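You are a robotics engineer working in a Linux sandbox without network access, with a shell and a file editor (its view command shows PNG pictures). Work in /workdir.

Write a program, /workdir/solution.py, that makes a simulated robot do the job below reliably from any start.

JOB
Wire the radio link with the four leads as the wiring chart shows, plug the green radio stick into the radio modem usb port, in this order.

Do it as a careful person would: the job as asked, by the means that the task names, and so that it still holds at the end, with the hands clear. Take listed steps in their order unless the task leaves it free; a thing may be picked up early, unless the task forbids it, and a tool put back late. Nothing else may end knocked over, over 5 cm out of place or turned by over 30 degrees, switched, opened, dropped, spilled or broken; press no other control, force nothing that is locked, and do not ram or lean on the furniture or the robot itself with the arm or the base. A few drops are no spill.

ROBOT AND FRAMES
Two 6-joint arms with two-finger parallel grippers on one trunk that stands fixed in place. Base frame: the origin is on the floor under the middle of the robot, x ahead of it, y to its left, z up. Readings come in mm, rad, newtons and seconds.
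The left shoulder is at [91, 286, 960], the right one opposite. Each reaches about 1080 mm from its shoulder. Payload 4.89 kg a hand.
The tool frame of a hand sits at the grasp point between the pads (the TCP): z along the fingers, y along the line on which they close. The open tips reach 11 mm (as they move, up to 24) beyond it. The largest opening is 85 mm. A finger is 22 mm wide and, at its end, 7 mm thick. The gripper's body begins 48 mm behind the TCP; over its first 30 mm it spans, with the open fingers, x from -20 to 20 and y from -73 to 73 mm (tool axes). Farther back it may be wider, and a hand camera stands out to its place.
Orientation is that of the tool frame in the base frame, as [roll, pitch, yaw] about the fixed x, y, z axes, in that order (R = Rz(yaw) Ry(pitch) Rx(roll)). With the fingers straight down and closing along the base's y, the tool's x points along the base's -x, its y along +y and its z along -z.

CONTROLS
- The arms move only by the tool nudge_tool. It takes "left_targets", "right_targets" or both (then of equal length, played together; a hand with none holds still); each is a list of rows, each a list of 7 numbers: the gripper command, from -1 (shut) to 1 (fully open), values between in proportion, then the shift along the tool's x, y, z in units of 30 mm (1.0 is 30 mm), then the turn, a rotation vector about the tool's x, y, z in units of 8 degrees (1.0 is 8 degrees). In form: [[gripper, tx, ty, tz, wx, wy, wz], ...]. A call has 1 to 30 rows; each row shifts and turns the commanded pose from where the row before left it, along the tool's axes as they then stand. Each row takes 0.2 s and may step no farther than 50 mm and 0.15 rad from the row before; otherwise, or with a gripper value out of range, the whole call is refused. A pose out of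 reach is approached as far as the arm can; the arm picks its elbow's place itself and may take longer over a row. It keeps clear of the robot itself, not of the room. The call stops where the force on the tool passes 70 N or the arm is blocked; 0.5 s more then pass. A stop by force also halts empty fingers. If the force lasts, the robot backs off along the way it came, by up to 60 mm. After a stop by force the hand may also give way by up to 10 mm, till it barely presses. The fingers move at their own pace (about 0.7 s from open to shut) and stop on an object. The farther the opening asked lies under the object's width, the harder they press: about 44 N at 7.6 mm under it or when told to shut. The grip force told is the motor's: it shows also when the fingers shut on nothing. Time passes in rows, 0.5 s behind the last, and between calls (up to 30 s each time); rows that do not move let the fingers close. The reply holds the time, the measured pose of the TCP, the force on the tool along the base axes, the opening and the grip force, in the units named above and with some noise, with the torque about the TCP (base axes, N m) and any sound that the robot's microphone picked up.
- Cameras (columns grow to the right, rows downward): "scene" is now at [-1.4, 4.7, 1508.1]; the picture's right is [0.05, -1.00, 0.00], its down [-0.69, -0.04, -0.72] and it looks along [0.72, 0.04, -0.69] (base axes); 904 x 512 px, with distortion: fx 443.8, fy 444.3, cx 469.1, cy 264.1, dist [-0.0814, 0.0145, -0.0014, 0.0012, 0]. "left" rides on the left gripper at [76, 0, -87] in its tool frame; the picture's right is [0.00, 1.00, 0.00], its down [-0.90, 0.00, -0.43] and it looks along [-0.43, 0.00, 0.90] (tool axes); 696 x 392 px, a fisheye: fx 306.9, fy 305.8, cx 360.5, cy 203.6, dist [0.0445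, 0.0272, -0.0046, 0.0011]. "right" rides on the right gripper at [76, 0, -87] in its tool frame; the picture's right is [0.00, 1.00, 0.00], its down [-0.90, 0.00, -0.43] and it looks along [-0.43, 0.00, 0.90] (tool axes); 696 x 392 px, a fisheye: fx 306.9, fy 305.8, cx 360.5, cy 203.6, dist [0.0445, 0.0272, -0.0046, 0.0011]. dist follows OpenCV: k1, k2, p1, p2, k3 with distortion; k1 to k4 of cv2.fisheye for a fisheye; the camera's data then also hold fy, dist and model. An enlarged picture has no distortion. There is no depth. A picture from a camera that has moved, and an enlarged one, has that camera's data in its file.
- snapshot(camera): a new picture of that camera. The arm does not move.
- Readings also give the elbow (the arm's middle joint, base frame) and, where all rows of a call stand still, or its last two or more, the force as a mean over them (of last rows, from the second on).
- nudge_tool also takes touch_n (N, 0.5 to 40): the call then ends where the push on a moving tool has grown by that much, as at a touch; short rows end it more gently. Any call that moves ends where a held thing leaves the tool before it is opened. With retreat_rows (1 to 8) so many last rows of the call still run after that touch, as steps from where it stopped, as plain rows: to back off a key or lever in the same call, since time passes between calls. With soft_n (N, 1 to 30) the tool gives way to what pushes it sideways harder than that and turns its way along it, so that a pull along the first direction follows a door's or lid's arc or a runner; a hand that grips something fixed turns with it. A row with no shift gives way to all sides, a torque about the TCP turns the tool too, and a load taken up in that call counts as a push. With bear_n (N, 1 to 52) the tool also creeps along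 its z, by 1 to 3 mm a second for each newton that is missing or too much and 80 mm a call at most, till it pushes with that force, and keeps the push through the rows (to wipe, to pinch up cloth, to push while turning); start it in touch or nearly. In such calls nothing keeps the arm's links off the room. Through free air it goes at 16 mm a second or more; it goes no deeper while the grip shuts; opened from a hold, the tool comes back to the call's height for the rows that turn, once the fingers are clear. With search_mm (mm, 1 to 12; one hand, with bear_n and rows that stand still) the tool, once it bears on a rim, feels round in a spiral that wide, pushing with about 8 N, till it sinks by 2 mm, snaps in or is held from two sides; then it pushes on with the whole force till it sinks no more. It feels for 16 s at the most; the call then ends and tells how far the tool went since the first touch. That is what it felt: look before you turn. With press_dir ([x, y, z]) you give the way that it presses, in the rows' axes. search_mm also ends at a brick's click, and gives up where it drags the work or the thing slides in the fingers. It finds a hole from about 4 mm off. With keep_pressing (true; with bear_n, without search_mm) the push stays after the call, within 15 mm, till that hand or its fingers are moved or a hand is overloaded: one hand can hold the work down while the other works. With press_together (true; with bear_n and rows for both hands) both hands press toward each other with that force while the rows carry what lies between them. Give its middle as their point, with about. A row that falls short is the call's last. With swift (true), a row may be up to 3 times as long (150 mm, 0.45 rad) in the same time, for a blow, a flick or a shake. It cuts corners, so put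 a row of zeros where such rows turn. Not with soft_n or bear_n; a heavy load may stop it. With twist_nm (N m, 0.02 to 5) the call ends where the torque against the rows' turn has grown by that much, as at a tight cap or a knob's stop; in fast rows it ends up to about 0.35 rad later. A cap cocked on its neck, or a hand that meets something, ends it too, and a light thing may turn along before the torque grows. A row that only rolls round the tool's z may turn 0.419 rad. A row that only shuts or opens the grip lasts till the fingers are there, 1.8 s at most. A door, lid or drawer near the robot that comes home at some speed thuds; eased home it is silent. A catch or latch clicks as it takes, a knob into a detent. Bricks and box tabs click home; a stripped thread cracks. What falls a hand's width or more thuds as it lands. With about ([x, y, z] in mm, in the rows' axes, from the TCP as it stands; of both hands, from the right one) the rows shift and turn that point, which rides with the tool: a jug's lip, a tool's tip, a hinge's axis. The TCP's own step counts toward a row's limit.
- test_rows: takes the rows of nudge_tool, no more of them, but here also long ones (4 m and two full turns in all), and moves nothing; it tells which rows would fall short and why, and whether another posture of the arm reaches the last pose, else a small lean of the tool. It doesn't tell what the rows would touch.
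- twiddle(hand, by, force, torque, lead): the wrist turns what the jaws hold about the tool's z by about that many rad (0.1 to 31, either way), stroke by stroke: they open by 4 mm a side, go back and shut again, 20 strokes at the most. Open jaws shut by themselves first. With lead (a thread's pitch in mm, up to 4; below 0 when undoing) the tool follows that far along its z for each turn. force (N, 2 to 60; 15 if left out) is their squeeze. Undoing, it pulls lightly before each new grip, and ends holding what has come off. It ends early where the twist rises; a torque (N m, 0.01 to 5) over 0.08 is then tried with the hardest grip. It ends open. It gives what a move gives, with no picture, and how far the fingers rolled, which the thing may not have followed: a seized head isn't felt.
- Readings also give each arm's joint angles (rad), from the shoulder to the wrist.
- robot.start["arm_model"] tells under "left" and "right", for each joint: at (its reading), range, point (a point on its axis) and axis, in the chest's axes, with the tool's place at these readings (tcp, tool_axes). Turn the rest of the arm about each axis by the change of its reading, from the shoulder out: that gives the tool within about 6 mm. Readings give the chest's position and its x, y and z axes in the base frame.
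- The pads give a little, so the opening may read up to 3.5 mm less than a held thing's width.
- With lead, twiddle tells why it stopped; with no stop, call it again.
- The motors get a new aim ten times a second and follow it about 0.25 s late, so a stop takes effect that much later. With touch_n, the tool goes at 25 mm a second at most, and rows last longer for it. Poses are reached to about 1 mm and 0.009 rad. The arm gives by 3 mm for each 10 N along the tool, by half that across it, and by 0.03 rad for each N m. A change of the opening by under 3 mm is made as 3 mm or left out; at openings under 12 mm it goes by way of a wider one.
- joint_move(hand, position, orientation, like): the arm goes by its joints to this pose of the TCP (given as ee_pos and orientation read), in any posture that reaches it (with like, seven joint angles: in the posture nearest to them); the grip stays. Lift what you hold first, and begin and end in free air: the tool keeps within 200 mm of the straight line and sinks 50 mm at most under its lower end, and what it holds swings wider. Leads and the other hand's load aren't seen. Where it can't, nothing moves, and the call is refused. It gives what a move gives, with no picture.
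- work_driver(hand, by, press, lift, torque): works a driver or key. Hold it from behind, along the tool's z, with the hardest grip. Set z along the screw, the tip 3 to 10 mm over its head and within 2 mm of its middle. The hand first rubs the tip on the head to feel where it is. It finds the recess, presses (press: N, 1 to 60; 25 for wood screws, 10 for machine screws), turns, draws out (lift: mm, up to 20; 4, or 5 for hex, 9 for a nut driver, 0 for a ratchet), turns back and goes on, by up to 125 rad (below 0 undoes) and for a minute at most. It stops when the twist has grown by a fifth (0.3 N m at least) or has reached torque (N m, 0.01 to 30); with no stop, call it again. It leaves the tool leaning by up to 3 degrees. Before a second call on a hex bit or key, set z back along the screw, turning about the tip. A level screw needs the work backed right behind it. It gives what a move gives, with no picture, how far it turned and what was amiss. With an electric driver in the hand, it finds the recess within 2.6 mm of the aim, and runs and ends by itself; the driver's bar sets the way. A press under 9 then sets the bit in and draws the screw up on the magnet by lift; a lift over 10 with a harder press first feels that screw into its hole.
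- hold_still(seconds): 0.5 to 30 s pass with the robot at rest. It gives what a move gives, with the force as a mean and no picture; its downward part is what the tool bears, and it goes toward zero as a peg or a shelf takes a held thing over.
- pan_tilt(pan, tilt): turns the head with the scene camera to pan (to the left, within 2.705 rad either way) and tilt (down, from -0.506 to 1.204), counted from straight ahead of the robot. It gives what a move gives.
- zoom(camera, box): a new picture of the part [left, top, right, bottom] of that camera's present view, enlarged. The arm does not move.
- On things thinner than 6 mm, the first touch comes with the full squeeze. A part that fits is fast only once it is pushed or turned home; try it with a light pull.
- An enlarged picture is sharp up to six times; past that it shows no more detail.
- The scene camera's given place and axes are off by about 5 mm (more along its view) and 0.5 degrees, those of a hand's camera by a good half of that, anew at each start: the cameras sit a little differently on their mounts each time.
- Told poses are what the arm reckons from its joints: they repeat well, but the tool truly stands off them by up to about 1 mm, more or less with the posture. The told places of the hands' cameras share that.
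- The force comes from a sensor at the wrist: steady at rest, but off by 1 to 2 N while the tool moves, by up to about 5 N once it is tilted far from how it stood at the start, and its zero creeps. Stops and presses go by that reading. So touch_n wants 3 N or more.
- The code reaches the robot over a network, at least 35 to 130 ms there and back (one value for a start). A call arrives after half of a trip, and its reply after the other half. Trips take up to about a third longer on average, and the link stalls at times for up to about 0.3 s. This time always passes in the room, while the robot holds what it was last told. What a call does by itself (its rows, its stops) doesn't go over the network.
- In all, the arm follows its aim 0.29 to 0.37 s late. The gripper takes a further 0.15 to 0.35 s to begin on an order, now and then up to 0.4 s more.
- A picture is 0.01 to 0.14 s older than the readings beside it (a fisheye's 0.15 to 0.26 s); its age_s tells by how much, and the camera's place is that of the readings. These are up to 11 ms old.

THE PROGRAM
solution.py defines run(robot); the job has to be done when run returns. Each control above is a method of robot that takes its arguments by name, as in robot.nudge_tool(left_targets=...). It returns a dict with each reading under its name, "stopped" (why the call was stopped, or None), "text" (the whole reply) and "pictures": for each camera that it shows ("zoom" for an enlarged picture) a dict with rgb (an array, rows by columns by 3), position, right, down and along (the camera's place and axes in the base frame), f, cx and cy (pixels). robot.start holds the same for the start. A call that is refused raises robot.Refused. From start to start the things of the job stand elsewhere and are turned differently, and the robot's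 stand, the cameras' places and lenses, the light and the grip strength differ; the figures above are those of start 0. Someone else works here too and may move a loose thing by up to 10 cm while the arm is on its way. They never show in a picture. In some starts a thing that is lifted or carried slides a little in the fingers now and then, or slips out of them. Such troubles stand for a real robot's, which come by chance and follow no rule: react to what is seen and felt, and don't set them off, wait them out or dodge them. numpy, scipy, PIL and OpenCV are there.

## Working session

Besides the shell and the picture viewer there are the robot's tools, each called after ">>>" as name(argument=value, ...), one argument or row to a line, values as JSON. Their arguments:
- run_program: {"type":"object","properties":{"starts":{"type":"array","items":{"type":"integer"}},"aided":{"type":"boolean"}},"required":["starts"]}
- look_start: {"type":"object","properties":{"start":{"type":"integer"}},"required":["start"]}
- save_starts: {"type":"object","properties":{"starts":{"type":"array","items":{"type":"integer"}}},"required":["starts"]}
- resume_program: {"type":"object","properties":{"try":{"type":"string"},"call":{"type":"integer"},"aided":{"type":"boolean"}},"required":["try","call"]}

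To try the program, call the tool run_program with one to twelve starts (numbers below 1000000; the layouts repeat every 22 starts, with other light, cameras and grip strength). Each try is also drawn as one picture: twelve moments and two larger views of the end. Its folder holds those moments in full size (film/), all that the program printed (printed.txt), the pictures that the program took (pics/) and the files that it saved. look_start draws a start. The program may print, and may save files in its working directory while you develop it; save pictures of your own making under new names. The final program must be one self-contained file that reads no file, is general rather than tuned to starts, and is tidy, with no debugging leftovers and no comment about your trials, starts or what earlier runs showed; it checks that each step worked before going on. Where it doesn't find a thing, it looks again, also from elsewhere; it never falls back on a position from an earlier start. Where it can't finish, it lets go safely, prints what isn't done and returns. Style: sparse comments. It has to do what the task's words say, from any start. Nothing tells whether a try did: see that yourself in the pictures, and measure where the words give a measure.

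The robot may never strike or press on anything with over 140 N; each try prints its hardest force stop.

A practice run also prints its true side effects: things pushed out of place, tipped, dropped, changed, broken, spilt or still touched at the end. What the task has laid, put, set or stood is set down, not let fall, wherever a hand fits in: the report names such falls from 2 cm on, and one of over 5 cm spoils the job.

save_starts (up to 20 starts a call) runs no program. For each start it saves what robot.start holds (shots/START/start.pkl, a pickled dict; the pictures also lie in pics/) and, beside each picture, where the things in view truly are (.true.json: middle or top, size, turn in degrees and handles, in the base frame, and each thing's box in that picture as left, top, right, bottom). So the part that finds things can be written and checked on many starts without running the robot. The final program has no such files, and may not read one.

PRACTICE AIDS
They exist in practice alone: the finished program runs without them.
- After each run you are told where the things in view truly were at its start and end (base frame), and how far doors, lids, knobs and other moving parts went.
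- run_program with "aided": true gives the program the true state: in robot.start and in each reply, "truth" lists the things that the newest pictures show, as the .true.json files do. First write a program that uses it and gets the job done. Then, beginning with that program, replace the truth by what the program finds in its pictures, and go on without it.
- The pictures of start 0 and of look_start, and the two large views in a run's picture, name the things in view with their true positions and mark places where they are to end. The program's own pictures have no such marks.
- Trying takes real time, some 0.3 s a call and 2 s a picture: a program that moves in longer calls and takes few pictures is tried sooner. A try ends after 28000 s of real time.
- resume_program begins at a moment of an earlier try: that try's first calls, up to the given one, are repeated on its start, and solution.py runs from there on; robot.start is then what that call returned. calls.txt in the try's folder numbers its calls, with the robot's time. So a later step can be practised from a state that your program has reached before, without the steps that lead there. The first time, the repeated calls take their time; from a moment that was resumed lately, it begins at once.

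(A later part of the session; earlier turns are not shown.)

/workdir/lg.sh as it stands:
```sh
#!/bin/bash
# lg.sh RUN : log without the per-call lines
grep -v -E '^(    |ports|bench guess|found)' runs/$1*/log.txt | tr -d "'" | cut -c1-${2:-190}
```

```bash
cd /workdir; cp -r src old/src_014; ./lg.sh 014_start7 130 | grep -v -E '^(overview|staged|shut|tips|pinched|covers)' | sed -n '13,$p' | awk '/^fit/{f=f" |"substr($0,5);next}{if(f){print "   "f;f=""};print}' | cut -c1-230; grep -B4 -A3 TROUBLE runs/014_start7/log.txt | cut -c1-220
```

```text
cord red 0.95 0.50 -0.00
moves [(black, 310), (blue, 0)] {black: 4, yellow: 4, blue: 2, red: 4}
transfer black 310 left [-253.2 64.9 2.4] 175.00
cord black 0.89 3.00 -0.00
moves [(blue, 0)] {black: 2, yellow: 4, blue: 2, red: 4}
transfer blue 0 left [-276.0 455.3 2.4] 170.00
cord blue 0.95 -0.50 -0.00
taking black 24V left 16.00 38.00
    |black 1.00 [2.9 0.7 -1.0] [0.0 -0.2 3.7] |black 1.00 [-0.1 0.6 0.1] [0.1 -0.1 -0.3] |black 1.00 [-0.8 0.6 0.0] [0.2 1.0 -0.3]
slide 0.48 [-0.7 0.0 -0.1] [0.0 1.1 0.0]
    |black 1.00 [-0.5 0.4 0.0] [0.1 1.2 0.1]
slide 0.32 [-0.4 0.0 -0.1] [0.0 1.3 0.0]
pushed True [0.6 -1.5 1.6] the left tool went since the first touch: [9.8, 0.2, 2.3]
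    |black 0.99 [1.1 -0.8 -0.6] [-0.3 -0.3 -0.1]
taking black DC left 16.00 38.00
    |black 1.00 [2.9 0.2 -1.3] [0.4 0.2 0.2] |black 1.00 [0.2 0.5 -0.4] [0.1 0.1 -0.0] |black 1.00 [-1.0 0.5 0.1] [0.1 -1.6 -0.2]
slide 0.47 [-1.2 0.0 0.4] [0.0 -1.8 0.0]
    |black 0.97 [-1.2 0.8 0.1] [0.1 -1.6 -0.4]
slide 0.58 [-1.4 0.0 0.4] [0.0 -1.7 0.0]
pushed True [1.1 -1.1 1.3] the left tool went since the first touch: [9.5, -0.7, 2.4]
    |black 0.95 [0.1 -0.4 -0.1] [0.2 0.6 0.2]
taking yellow LAN left 16.00 38.00
    |yellow 1.00 [3.1 0.6 -1.3] [-0.1 0.6 5.1] |yellow 1.00 [0.2 0.4 -0.7] [0.2 -0.0 -0.1] |yellow 1.00 [0.7 0.5 -0.2] [0.2 0.4 -0.3]
slide 0.64 [0.5 0.0 0.4] [0.0 0.4 0.0]
    |yellow 1.00 [0.6 0.5 -0.3] [0.2 0.2 -0.3]
slide 0.48 [0.3 0.0 0.3] [0.0 0.2 0.0]
pushed True [1.1 -1.0 1.2] the left tool went since the first touch: [11.6, -0.5, 1.7]
    |yellow 1.00 [1.7 -0.3 -1.1] [0.1 0.7 0.1]
taking yellow 2 left 16.00 38.00
    |yellow 1.00 [3.6 0.4 -1.6] [0.2 -0.0 4.5] |yellow 1.00 [0.1 0.4 -0.5] [0.1 -0.1 -0.6] |yellow 1.00 [-0.1 0.5 -0.4] [0.1 -0.2 -0.5]
slide 0.12 [-0.3 0.0 0.1] [0.0 -0.1 0.0]
    |yellow 1.00 [-0.1 0.3 -0.7] [0.1 -0.2 -0.3]
slide 0.34 [-0.2 0.0 -0.2] [0.0 -0.0 0.0]
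pushed True [1.8 -0.8 1.4] the left tool went since the first touch: [10.6, -0.8, 1.6]
    |yellow 1.00 [1.9 -0.2 -0.0] [0.1 0.1 0.3]
moves [(blue, 0)] {blue: 4, red: 4}
transfer blue 0 left [-272.0 -2.4 2.4] 175.00
cord blue 0.93 -6.50 -0.10
cord blue 0.97 0.00 -0.00
taking blue 3 left 16.00 28.00
    |blue 1.00 [1.6 0.2 -0.0] [0.1 0.2 3.3] |blue 1.00 [-0.4 0.4 0.6] [0.1 0.5 -0.2] |blue 1.00 [-0.0 0.6 0.2] [0.1 0.4 -0.4]
slide 0.05 [0.4 0.0 -0.4] [0.0 -0.1 0.0]
    |blue 1.00 [-0.0 0.4 0.5] [0.0 -0.0 -0.3]
slide 0.22 [0.4 0.0 -0.1] [0.0 -0.5 0.0]
pushed True [0.5 -0.7 1.6] the left tool went since the first touch: [11.1, -0.7, 1.7]
    |blue 1.00 [0.2 0.2 1.4] [0.2 0.3 0.1]
taking blue NET right 16.00 38.00
    |blue 1.00 [1.7 1.0 0.1] [-0.1 0.0 5.3] |blue 1.00 [-0.5 0.1 0.7] [-0.0 -0.0 0.2] |blue 1.00 [0.4 0.1 0.3] [0.0 -0.0 -0.0]
slide 0.21 [0.9 0.0 -0.4] [0.0 0.0 0.0]
    |blue 1.00 [0.4 0.0 0.4] [-0.0 -0.5 0.1]
slide 0.31 [0.9 0.0 -0.4] [0.0 -0.5 0.0]
pushed True [0.3 0.6 1.5] the right tool went since the first touch: [10.7, 0.0, 1.6]
    |blue 1.00 [0.4 0.7 1.9] [-0.4 0.4 -0.0]
taking red TRIG right 16.00 28.00
    |red 1.00 [2.0 0.2 -0.2] [0.5 0.4 -3.7] |red 1.00 [0.6 0.1 0.2] [0.0 -0.4 -0.2] |red 1.00 [0.8 0.0 0.6] [-0.1 -0.4 -0.1]
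slide 0.40 [0.2 0.0 0.4] [0.0 0.1 0.0]
    |red 1.00 [0.9 0.2 0.5] [-0.1 -0.8 -0.1]
slide 0.38 [0.3 0.0 0.3] [0.0 -0.4 0.0]
pushed False [-1.1 0.7 0.6] the right tool went since the first touch: [11.1, 0.1, 1.4]
pushed again True [1.6 1.1 -0.7]
TROUBLE the right hand did not get where it was sent
taking red IN right 16.00 38.00
    |red 1.00 [1.4 1.7 -0.5] [0.3 0.7 -0.3] |red 1.00 [0.5 -0.0 0.1] [-0.1 -0.5 -0.1] |red 1.00 [0.9 0.2 0.1] [0.0 0.6 -0.2]
slide 0.30 [0.4 0.0 0.0] [0.0 1.1 0.0]
    |red 1.00 [1.0 0.0 0.1] [-0.0 0.7 -0.1]
slide 0.29 [0.5 0.0 -0.1] [0.0 1.1 0.0]
pushed True [-0.2 1.7 1.1] the right tool went since the first touch: [11.6, 0.2, 1.5]
    |red 1.00 [1.0 1.6 -0.5] [-0.1 0.2 0.2]
draw out green left [0.0 0.0] [-9.0 476.5 -50.0 476.5 -110.0 456.5]
    |green 1.00 [0.8 -0.7 -0.8] [-0.2 -0.1 3.9]
draw out green left [0.0 0.0] [-9.0 476.5 -50.0 476.5 -110.0 456.5]
    |green 1.00 [0.1 -1.3 -1.2] [-0.1 -0.4 3.2]
draw out green left [0.0 0.0] [-10.0 476.5 -50.0 476.5 -110.0 456.5]
    |green 1.00 [1.3 -1.2 -1.1] [0.0 -0.5 2.8]
draw out green left [0.0 0.0] [-10.0 476.5 -50.0 476.5 -110.0 456.5]
    |green 1.00 [0.9 -1.5 -1.2] [-0.2 -0.5 2.7]
draw out green left [0.0 0.0] [-10.0 476.5 -50.0 476.5 -110.0 456.5]
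    |green 1.00 [0.8 -0.6 -0.4] [0.9 -0.0 2.1]
draw out green left [0.0 0.0] [-10.0 476.5 -50.0 476.5 -110.0 456.5]
    |green 1.00 [0.5 -0.9 -0.6] [1.2 0.2 1.6]
draw out green left [0.0 0.0] [-10.0 476.5 -50.0 476.5 -110.0 456.5]
    |green 1.00 [0.1 -1.4 -0.9] [1.2 0.3 1.2]
draw out green left [0.0 0.0] [-11.0 476.5 -50.0 476.5 -110.0 456.5]
    |green 1.00 [0.9 -0.8 -0.4] [1.3 0.2 0.0]
taking green USB left 8.00 38.00
    |green 1.00 [1.1 -0.9 -1.7] [-0.2 -0.4 -1.6] |green 1.00 [-0.3 0.4 -0.8] [-0.0 0.3 -0.2] |green 1.00 [0.0 0.3 -1.0] [-0.0 0.2 -0.2]
slide 0.04 [0.3 0.0 -0.3] [0.0 -0.2 0.0]
    |green 1.00 [-0.3 0.2 -0.9] [0.1 0.3 -0.4]
slide 0.11 [-0.0 0.0 -0.1] [0.0 -0.1 0.0]
pushed True [2.0 -1.0 1.2] the left tool went since the first touch: [8.6, -0.5, 1.2]
pushed again True [1.6 1.1 -0.7]
    right 1 t 690.60 [877.1 -111.9 800.5] F [1.1 -0.3 0.7] gap 26.80 
    right 4 t 692.20 [880.5 -112.3 842.3] F [-6.5 0.4 -4.4] gap 26.80 
    right 1 t 693.20 [875.0 -111.8 853.0] F [0.6 0.6 -0.2] gap 26.80 
TROUBLE the right hand did not get where it was sent
    right 18 t 697.70 [449.0 -489.8 1129.6] F [0.8 0.6 0.4] gap 26.80 
overview 15
found red [-107.0 -203.0 0.0]
```

```bash
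cd /workdir && grep -B6 -A4 TROUBLE runs/014_start9/log.txt | cut -c1-250; tail -3 runs/014_start9/log.txt | cut -c1-250; echo; grep -B8 -m1 TROUBLE runs/014_start4/log.txt | cut -c1-200; echo; ./lg.sh 014_start15 | grep -B9 TROUBLE | tail -45
```

```text
    left 1 t 229.10 [587.4 344.9 764.5] F [-0.5 -0.2 0.1] gap 3.50 
pinched 3.50 41.00
    left 20 t 242.80 [722.5 250.1 998.2] F [-0.2 0.0 -1.3] gap 3.20 
    left 9 t 245.30 [529.4 137.3 998.2] F [0.5 -0.1 -0.8] gap 3.20 
    left 28 t 250.80 [419.8 245.9 821.8] F [-0.6 0.4 0.3] gap 2.90 
    left 4 t 251.60 [420.0 245.8 820.9] F [-0.7 0.5 0.4] gap 2.90 
TROUBLE the left hand did not get where it was sent
    left 5 t 253.30 [418.7 245.0 823.3] F [-0.3 0.4 0.4] gap 2.30 
    left 1 t 254.40 [419.8 245.3 823.4] F [-0.5 0.5 -0.2] gap 13.60 
    left 4 t 255.20 [418.6 245.6 824.3] F [-0.2 0.4 -0.3] gap 13.60 
    left 3 t 256.10 [418.6 245.9 826.3] F [-0.3 0.7 -0.6] gap 13.60 
    left 3 t 256.10 [418.6 245.9 826.3] F [-0.3 0.7 -0.6] gap 13.60 
    left 26 t 257.20 [418.4 249.1 835.1] F [-0.5 0.0 -0.8] gap 13.60 
    left 23 t 258.10 [418.5 249.1 835.0] F [-0.6 0.2 -0.9] gap 13.60 

covers [('blue', 'red')] ready [] {'black': [-119.0, 34.0], 'yellow': [395.0, 513.0], 'blue': [135.0, 285.0], 'red': [113.0, 238.0]}
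moves [('blue', -190), ('black', 310), ('blue', 0), ('red', -160), ('yellow', 150)] {'black': 4, 'yellow': 2, 'blue': 4, 'red': 4}
transfer blue -190 right [-264.4 213.5 2.4] 215.00
    right 22 t 121.50 [629.9 213.5 809.2] F [-0.1 -0.2 0.0] gap 19.60 
cord blue 0.96 -3.50 -0.00
    right 2 t 122.90 [633.4 211.9 776.0] F [0.0 0.3 1.4] gap 19.60 
    right 4 t 124.40 [633.5 211.7 767.7] F [0.4 -0.3 2.7] gap 19.60 stopped in row 4 (right hand): the force on the tool changed by as much as was asked; the commanded pose now l
tips 2.97
TROUBLE something is in the fingers' way at the blue cord

staged 17.60 0.20
shut 15.80 45.00
fit blue 1.00 [0.7 0.3 0.5] [0.1 0.4 -0.2]
fit blue 1.00 [0.9 0.1 0.4] [0.1 0.5 -0.1]
slide 0.05 [0.2 0.0 -0.1] [0.0 0.1 0.0]
fit blue 1.00 [0.7 0.1 0.2] [0.1 0.6 -0.0]
slide 0.18 [0.0 0.0 -0.2] [0.0 0.2 0.0]
pushed False [-3.4 0.7 1.2] the right tool went since the first touch: [8.3, 0.4, 2.1]
pushed again False [-0.8 1.0 0.3]
TROUBLE the blue plug did not click into NET
--
fit red 1.00 [1.0 0.0 0.2] [0.1 0.6 -0.0]
slide 0.18 [0.2 0.0 0.1] [0.0 0.8 0.0]
fit red 1.00 [0.9 0.2 0.1] [0.1 0.4 -0.2]
slide 0.12 [0.1 0.0 -0.0] [0.0 0.7 0.0]
pushed True [-0.2 2.0 1.0] the right tool went since the first touch: [11.3, 0.1, 1.5]
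fit red 1.00 [0.6 2.4 -0.5] [0.2 0.3 0.1]
overview 18
draw out green left [0.0 90.0] [43.0 476.5 -50.0 476.5 -110.0 456.5]
fit green 0.50 [12.9 6.7 0.3] [-0.9 -0.0 -9.9]
TROUBLE the green plug is not where it was seen
overview 19
overview 20
TROUBLE no hand can get at the green plug
overview 21
draw out green left [0.0 90.0] [43.0 476.5 -50.0 476.5 -110.0 456.5]
fit green 0.54 [11.5 5.6 0.3] [0.5 0.4 170.3]
TROUBLE the green plug is not where it was seen
overview 22
draw out green left [0.0 90.0] [43.0 476.5 -50.0 476.5 -110.0 456.5]
fit green 0.52 [11.8 6.2 0.3] [0.5 0.5 170.4]
TROUBLE the green plug is not where it was seen
```

```bash
cd /workdir && wc -l src/*.py && cat build.sh lg.sh
```

```text
  136 src/a_geom.py
  134 src/b_bench.py
  110 src/c_arm.py
   67 src/d_hand.py
  240 src/e_plugs.py
  152 src/f_cell.py
  159 src/g_leads.py
  223 src/h_hand.py
  195 src/i_job.py
   43 src/x_base.py
   50 src/x_close.py
   43 src/x_hang.py
   49 src/x_script.py
   45 src/x_survey.py
    9 src/x_t.py
   43 src/z_trace.py
 1698 total
#!/bin/bash
# usage: build.sh [main file]  -> solution.py (with tracing) and lib.py (for offline use)
cd /workdir
cat src/[a-w]_*.py > /tmp/body.py
cat /tmp/body.py src/z_trace.py > lib.py
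cat /tmp/body.py src/z_trace.py $1 > solution.py
python3 -m py_compile solution.py
#!/bin/bash
# lg.sh RUN : log without the per-call lines
grep -v -E '^(    |ports|bench guess|found)' runs/$1*/log.txt | tr -d "'" | cut -c1-${2:-190}
```

```bash
cd /workdir && cat src/a_geom.py src/b_bench.py src/c_arm.py
```

```text
"""Wire the radio link as its chart shows, then plug in the radio stick."""
import functools
import heapq
import itertools

import cv2
import numpy as np
from scipy import ndimage, optimize, sparse
from scipy.sparse.csgraph import dijkstra
from scipy.spatial.transform import Rotation

UP = np.array([0.0, 0.0, 1.0])


class Trouble(Exception):
    """A step did not work out."""


def unit(heading):
    return np.array([np.cos(heading), np.sin(heading), 0.0])


def wrap(angle):
    return (angle + np.pi) % (2 * np.pi) - np.pi


def rot(vector):
    return cv2.Rodrigues(np.asarray(vector, float))[0]


def rotvec(matrix):
    return Rotation.from_matrix(matrix).as_rotvec()


class Pose:
    def __init__(self, p, R=np.eye(3)):
        self.p, self.R = np.array(p, float), R

    @staticmethod
    def level(p, heading):
        return Pose(p, rot(UP * heading))

    @property
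    def heading(self):
        return np.arctan2(self.R[1, 0], self.R[0, 0])

    def __call__(self, points):
        return np.asarray(points, float) @ self.R.T + self.p

    def __mul__(self, other):
        return Pose(self(other.p), self.R @ other.R)

    def inv(self):
        return Pose(-self.R.T @ self.p, self.R.T)

    def shifted(self, by):
        return Pose(self.p + by, self.R)

    def varied(self, six):
        return self * Pose(six[:3], rot(six[3:]))


class View:
    """A picture with its camera; mount corrects the camera's told place."""

    def __init__(self, picture, mount=np.zeros(6)):
        self.rgb = np.asarray(picture["rgb"])
        u, _, v = np.linalg.svd(np.column_stack([picture[k] for k in ("right", "down", "along")]))
        self.told = Pose(picture["position"], u @ v)
        self.pose = self.told.varied(mount)
        self.focal = np.array([picture["f"], picture.get("fy", picture["f"])])
        self.centre = np.array([picture["cx"], picture["cy"]])
        self.model = picture.get("model")
        self.dist = picture.get("dist")

    def project(self, points, pose=None):
        x, y, z = np.moveaxis((pose or self.pose).inv()(points), -1, 0)
        if self.model == "fisheye":
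            r = np.hypot(x, y) + 1e-9
            t = np.arctan2(r, z)
            s = t * np.polyval([*self.dist[3::-1], 1], t * t) / r
            a, b = x * s, y * s
        else:
            z = np.maximum(z, 1e-3)
            a, b = np.clip(x / z, -9, 9), np.clip(y / z, -9, 9)
            if self.model:
                k1, k2, p1, p2, k3 = self.dist
                r2 = np.minimum(a * a + b * b, 2.5)
                s = np.polyval([k3, k2, k1, 1], r2)
                a, b = (a * s + 2 * p1 * a * b + p2 * (r2 + 2 * a * a),
                        b * s + 2 * p2 * a * b + p1 * (r2 + 2 * b * b))
        return np.stack([a, b], -1) * self.focal + self.centre

    def inside(self, pixels, margin=1):
        size = np.array(self.rgb.shape[1::-1])
        return ((pixels >= margin) & (pixels < size - 1 - margin)).all(-1)

    def sample(self, points, image=None):
        """Values of the picture at a 2-d array of points, and which of them it shows."""
        uv = self.project(points).astype(np.float32)
        image = self.rgb if image is None else image
        values = cv2.remap(image, uv[..., 0], uv[..., 1], cv2.INTER_LINEAR, borderMode=cv2.BORDER_REPLICATE)
        return values, self.inside(uv)


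def grid(xs, ys, zs):
    return np.squeeze(np.stack(np.meshgrid(xs, ys, zs, indexing="ij"), -1)).astype(float)


def log_colour(rgb, blur):
    return np.log(cv2.GaussianBlur(rgb.astype(np.float32), (0, 0), blur) + 8)


def resample(line, step):
    lengths = np.r_[0, np.cumsum(np.linalg.norm(np.diff(line, axis=0), axis=1))]
    at = np.linspace(0, lengths[-1], max(2, round(lengths[-1] / step) + 1))
    return np.column_stack([np.interp(at, lengths, column) for column in np.transpose(line)])


def cheapest_path(cost, start, goal):
    """The cells of the cheapest way across a grid of costs."""
    index = np.arange(cost.size).reshape(cost.shape)
    pairs = [(index[:-1], index[1:], 1), (index[:, :-1], index[:, 1:], 1),
             (index[:-1, :-1], index[1:, 1:], 1.41), (index[:-1, 1:], index[1:, :-1], 1.41)]
    a, b, weight = (np.concatenate(part) for part in zip(*[
        (i.ravel(), j.ravel(), length * (cost.flat[i.ravel()] + cost.flat[j.ravel()])) for i, j, length in pairs]))
    start, goal = (index[tuple(np.clip(np.int32(p), 0, np.subtract(cost.shape, 1)))] for p in (start, goal))
    before = dijkstra(sparse.csr_matrix((weight, (a, b)), (cost.size,) * 2), False, goal, True)[1]
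    path = [start]
    while path[-1] != goal:
        path.append(before[path[-1]])
    return np.column_stack(np.unravel_index(path, cost.shape))


def disc(radius):
    return cv2.getStructuringElement(cv2.MORPH_ELLIPSE, (2 * radius + 1,) * 2)

# The bench frame: x into the devices (their faces at 0), y to the left, z up from the bench top.
DEVICE_DEPTH, DEVICE_HEIGHT, PORT_HEIGHT = 90.0, 80.0, 40.0
DEVICES = (  # middle, width, colour, ports from left to right
    (360.5, 100.0, (52, 54, 57), (("12V", "barrel", 22), ("24V", "barrel", -22))),
    (227.0, 126.0, (222, 222, 220), (("DC", "barrel", 41), ("USB", "usb", 0), ("LAN", "network", -41))),
    (61.5, 164.0, (86, 92, 99), (("1", "network", 60), ("2", "network", 20),
                                  ("3", "network", -20), ("4", "network", -60))),
    (-91.5, 100.0, (45, 94, 100), (("NET", "network", 22), ("TRIG", "jack", -22))),
    (-209.5, 100.0, (180, 172, 149), (("IN", "jack", 21), ("OUT", "jack", -21))),
)
PORTS = {name: (np.array([0.0, middle + y, PORT_HEIGHT]), kind, colour)
         for middle, _, colour, ports in DEVICES for name, kind, y in ports}
MOUTHS = {"network": (13.0, 9.0), "usb": (13.0, 5.4), "barrel": (6.5,), "jack": (4.5,)}
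USUAL_BENCH_HEIGHT, BENCH_COLOUR = 740.0, (145, 145, 147)


def guess_benches(view, count=8):
    """Places where the picture shows the colours of the row of devices, the best first."""
    cell, reach = 8.0, 53
    xs, ys = np.arange(-220, 1650, cell), np.arange(-1100, 1100, cell)
    image = log_colour(view.rgb, 1.5)
    spots = []
    for x, z, light in ((-25.0, 0.0, None), (0.0, 26.0, 0), (28.0, DEVICE_HEIGHT, 20)):
        values, seen = view.sample(grid(xs, ys, USUAL_BENCH_HEIGHT + z), image)
        values = np.where(seen[..., None], values, 0)
        for (middle, width, colour, _), k in itertools.product(DEVICES, (-0.36, 0.36)):
            colour = np.float32(BENCH_COLOUR) if light is None else np.float32(colour) + light
            spots.append((values, [x, middle + width * k, 0], np.log(colour + 8)))
    found = []
    for heading in np.radians(np.arange(-81, 82, 3)):
        errors = []
        for values, point, colour in spots:
            i, j = np.round(rot(UP * heading) @ point / cell).astype(int)[:2] + reach
            errors.append(values[i:i + len(xs) - 2 * reach, j:j + len(ys) - 2 * reach] - colour)
        errors = np.array(errors)
        errors -= np.sort(errors, axis=0)[10:-10].mean(0)
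        grey = errors.mean(-1)
        miss = (grey / 0.25) ** 2 + ((errors - grey[..., None]) ** 2).sum(-1) / 0.1 ** 2
        score = np.exp(-miss / 2).mean(0)
        i, j = np.unravel_index(score.argmax(), score.shape)
        found.append((score[i, j], xs[i + reach], ys[j + reach], heading))
    return [Pose.level([x, y, USUAL_BENCH_HEIGHT], heading) for _, x, y, heading in sorted(found)[:-count - 1:-1]]


def locate_bench(view):
    """The bench's frame as the scene camera has it, or None."""
    for bench in guess_benches(view):
        view.pose = view.told
        for reach in (24, 8, 4):
            pixels = find_ports(view, bench, reach)
            if len(pixels) < 3:
                break
            bench, mounts, error = fit_bench(bench, [("scene", view, pixels)])
            view.pose = view.told.varied(mounts["scene"])
        trace("bench guess", bench.p, np.degrees(bench.heading), len(pixels))
        if len(pixels) >= 6 and error < 1.2:
            return bench
    return None


def port_pattern(name, cell, blur):
    _, kind, colour = PORTS[name]
    mouth = np.array(MOUTHS[kind]) / 2
    y, z = np.meshgrid(np.arange(-round(11 / cell), round(11 / cell) + 1) * cell,
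                       np.arange(-round(8 / cell), round(8 / cell) + 1) * cell)
    out = np.hypot(y, z) - mouth[0] if len(mouth) == 1 else np.maximum(abs(y) - mouth[0], abs(z) - mouth[1])
    hole, ring = np.clip(0.5 - out / cell, 0, 1), np.clip(0.5 - (out - 0.7) / cell, 0, 1)
    pattern = 28 * hole + 165 * (ring - hole) + np.mean(colour) * (1 - ring)
    return cv2.GaussianBlur(pattern.astype(np.float32), (0, 0), blur / cell)


def port_match(view, bench, name, reach, cell):
    """How well the port's pattern fits at each shift on its face."""
    middle = PORTS[name][0]
    away = np.linalg.norm(bench(middle) - view.pose.p)
    pattern = port_pattern(name, cell, max(0.25, 0.7 * away / view.focal[0]))
    n = round(reach / cell)
    rows, columns = (np.arange(-n - k // 2, n + k // 2 + 1) * cell for k in pattern.shape)
    points = np.swapaxes(grid(0, middle[1] + columns, middle[2] + rows), 0, 1)
    face, seen = view.sample(bench(points), view.rgb.mean(-1, dtype=np.float32))
    match = cv2.matchTemplate(face, pattern, cv2.TM_CCOEFF_NORMED)
    hidden = cv2.matchTemplate(np.float32(~seen), np.ones_like(pattern), cv2.TM_CCORR) > 0.5
    return np.where(hidden, 0, match)


def find_ports(view, bench, reach, names=PORTS):
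    """Pixels of the ports that are seen within reach (mm) of where the bench puts them."""
    shift, near = np.zeros(3), min(reach, 5.0)
    if reach > near:
        total = sum(np.maximum(port_match(view, bench, name, reach, 0.5), 0) ** 2 for name in names)
        total = ndimage.gaussian_filter(ndimage.maximum_filter(total, 5), 2)
        i, j = np.unravel_index(total.argmax(), total.shape)
        shift = bench.R @ (np.array([0, j, i]) - np.array([0, 1, 1]) * (len(total) // 2)) * 0.5
    bench, cell, pixels = bench.shifted(shift), 0.25, {}
    for name in names:
        match = port_match(view, bench, name, near, cell)
        i, j = np.unravel_index(match.argmax(), match.shape)
        if match[i, j] > 0.7 and 0 < min(i, j) and max(i, j) < len(match) - 1:
            fine = [(a - c) / (2 * (a - 2 * b + c) - 1e-9) for a, b, c in (match[i, j - 1:j + 2], match[i - 1:i + 2, j])]
            offset = np.array([0, j + fine[0] - len(match) // 2, i + fine[1] - len(match) // 2]) * cell
            pixels[name] = view.project(bench(PORTS[name][0] + offset))
    return pixels


def fit_bench(bench, sightings, finger_offsets={}):
    """Adjusts the bench and the cameras' mounts to sightings (camera, view, ports' pixels)."""
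    cameras = sorted({camera for camera, _, _ in sightings})
    doubt = {"scene": [6] * 3 + [0.01] * 3, "left": [3] * 3 + [0.005] * 3, "right": [3] * 3 + [0.005] * 3}
    spread = np.concatenate([[200, 200, 30, 0.3]] + [doubt[c] for c in cameras])
    base = np.r_[bench.p, bench.heading, np.zeros(6 * len(cameras))]

    def misses(x):
        x = base + x * spread
        frame, out = Pose.level(x[:3], x[3]), []
        for camera, view, pixels in sightings:
            k = 4 + 6 * cameras.index(camera)
            points = frame([PORTS[name][0] for name in pixels])
            mm = np.linalg.norm(points - view.told.p, axis=1, keepdims=True) / view.focal[0]
            out.append((view.project(points, view.told.varied(x[k:k + 6])) - list(pixels.values())) * mm)
        return np.concatenate(out).ravel()

    def cost(x):
        e = misses(x) / 0.3
        _, down, along = CAMERA.inv()(FINGER_MIDDLE)
        fingers = [(x * spread)[4 + 6 * k:10 + 6 * k] @ [1, 0, 0, 0, along, -down] + finger_offsets[c]
                   for k, c in enumerate(cameras) if c in finger_offsets]
        return np.r_[e / (1 + (e / 2) ** 2) ** 0.25, np.divide(fingers, 0.1), x]

    best = optimize.least_squares(cost, np.zeros(len(base))).x
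    x = base + best * spread
    mounts = {c: x[4 + 6 * k:10 + 6 * k] for k, c in enumerate(cameras)}
    return Pose.level(x[:3], x[3]), mounts, np.sqrt(np.mean(misses(best) ** 2))


STILL = [0.0] * 6
FINGER_MIDDLE = np.array([11.0, 0.0, -8.0])
CAMERA = Pose([76.4, 0, -87.3], np.array([[0, -0.902, -0.431], [1, 0, 0], [0, -0.431, 0.902]]))


def tool_axes(heading, lean):
    """Fingers down, leaning towards the heading and closing across it."""
    return rot(UP * heading) @ rot([0, np.pi - lean, 0])


class Arm:
    def __init__(self, robot, side):
        self.robot, self.side, self.opening = robot, side, 85.0
        self.reply = robot.start
        self.aim, self.popped = self.pose, False
        model = robot.start["arm_model"][side]
        point, axis, tcp = (np.array(model[k]) for k in ("point", "axis", "tcp"))
        self.base = point[0] + robot.start["chest position"]
        self.upper, self.fore = (np.linalg.norm(np.cross(point[j] - point[i], axis[1])) for i, j in ((1, 3), (3, 4)))
        self.wrist = abs((point[6] - point[5]) @ axis[5])
        self.hand = abs((tcp - point[5]) @ axis[6])
        self.offset = (point[6] - point[0]) @ axis[1]

    @property
    def pose(self):
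        return Pose(self.reply[self.side + "_ee_pos"],
                    Rotation.from_euler("xyz", self.reply[self.side + "_orientation"]).as_matrix())

    @property
    def gap(self):
        return self.reply[self.side + "_finger_gap"]

    @property
    def squeeze(self):
        return self.reply[self.side + "_gripper_force"]

    @property
    def force(self):
        return np.array(self.reply[self.side + "_wrist_force"])

    def heard(self, sound):
        return any("heard" in line and sound in line for line in self.reply["text"].split("\n"))

    def posture(self, pose):
        """Reach to spare (mm), the arm's azimuth, and points along its links."""
        centre = pose.p - self.hand * pose.R[:, 2] - self.base
        radius = max(np.hypot(*centre[:2]), 1.0)
        azimuth = np.arctan2(centre[1], centre[0]) - np.arcsin(np.clip(self.offset / radius, -1, 1))
        out, across = unit(azimuth), unit(azimuth + np.pi / 2)
        link = np.cross(pose.R[:, 2], across)
        wrist = centre - self.wrist * link / np.linalg.norm(link) - self.offset * across
        span = np.linalg.norm(wrist)
        rise = np.arctan2(wrist[2], wrist @ out) + np.arccos(
            np.clip((span ** 2 + self.upper ** 2 - self.fore ** 2) / (2 * span * self.upper), -1, 1))
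        elbow = self.upper * (np.cos(rise) * out + np.sin(rise) * UP)
        side = self.offset * across
        points = self.base + np.array([side, elbow + side, elbow, wrist, wrist + side, centre])
        return min(self.upper + self.fore - span, radius - 230), azimuth, points

    def twist(self, pose):
        """Heading of the hand against the arm's azimuth."""
        return wrap(np.arctan2(-pose.R[0, 1], pose.R[1, 1]) - self.posture(pose)[1])

    def call(self, rows, **options):
        grip = float(np.clip(self.opening / 42.5 - 1, -1, 1))
        rows = [[grip, *map(float, row)] for row in rows]
        self.reply = self.robot.nudge_tool(**{self.side + "_targets": rows}, **options)
        self.popped |= self.heard("pop")
        for row in np.array(rows):
            self.aim = self.aim.varied(np.r_[row[1:4] * 30, row[4:] * np.radians(8)])
        if self.reply["stopped"] or options.get("bear_n") or np.linalg.norm(self.aim.p - self.pose.p) > 4:
            self.aim = self.pose
        trace("   ", self.side, len(rows), "t", self.reply["time_s"], self.pose.p, "F", self.force, "gap", self.gap,
              (self.reply["stopped"] or "")[:110], *[l for l in self.reply["text"].split("\n") if "heard" in l])
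        return self.reply["stopped"]

    def follow(self, poses, step=40.0, **options):
        """Moves through the poses; tells why it stopped short, or None."""
        rows, at = [], self.aim
        for goal in poses:
            legs = [goal]
            if abs(self.twist(goal) - self.twist(at)) > 2.0:
                turn = self.twist(goal) - self.twist(at) + self.posture(goal)[1] - self.posture(at)[1]
                legs.insert(0, Pose((at.p + goal.p) / 2, rot(UP * turn / 2) @ at.R))
            for leg in legs:
                shift, turn = leg.p - at.p, rotvec(at.R.T @ leg.R)
                n = int(max(np.linalg.norm(shift) / step, np.linalg.norm(turn) / min(0.13, step / 200))) + 1
                for _ in range(n):
                    rows.append(np.r_[at.R.T @ shift / n / 30, turn / n / np.radians(8)])
                    at = Pose(at.p + shift / n, at.R @ rot(turn / n))
        for part in np.array_split(rows, -(-len(rows) // 30)):
            stopped = self.call(part, **options)
            if stopped:
                return stopped
        return None

    def move(self, *poses, step=40.0, exact=False):
        stopped = self.follow(poses, step)
        goal = poses[-1]
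        miss = goal.p - self.pose.p
        if not stopped and np.linalg.norm(miss) > (0.6 if exact else 4):
            stopped = self.follow([Pose(self.aim.p + miss, goal.R)], step)
        if stopped or np.linalg.norm(goal.p - self.pose.p) > 5:
            raise Trouble(f"the {self.side} hand did not get where it was sent")

    def fingers(self, opening):
        self.opening = opening
        self.call([STILL])
```

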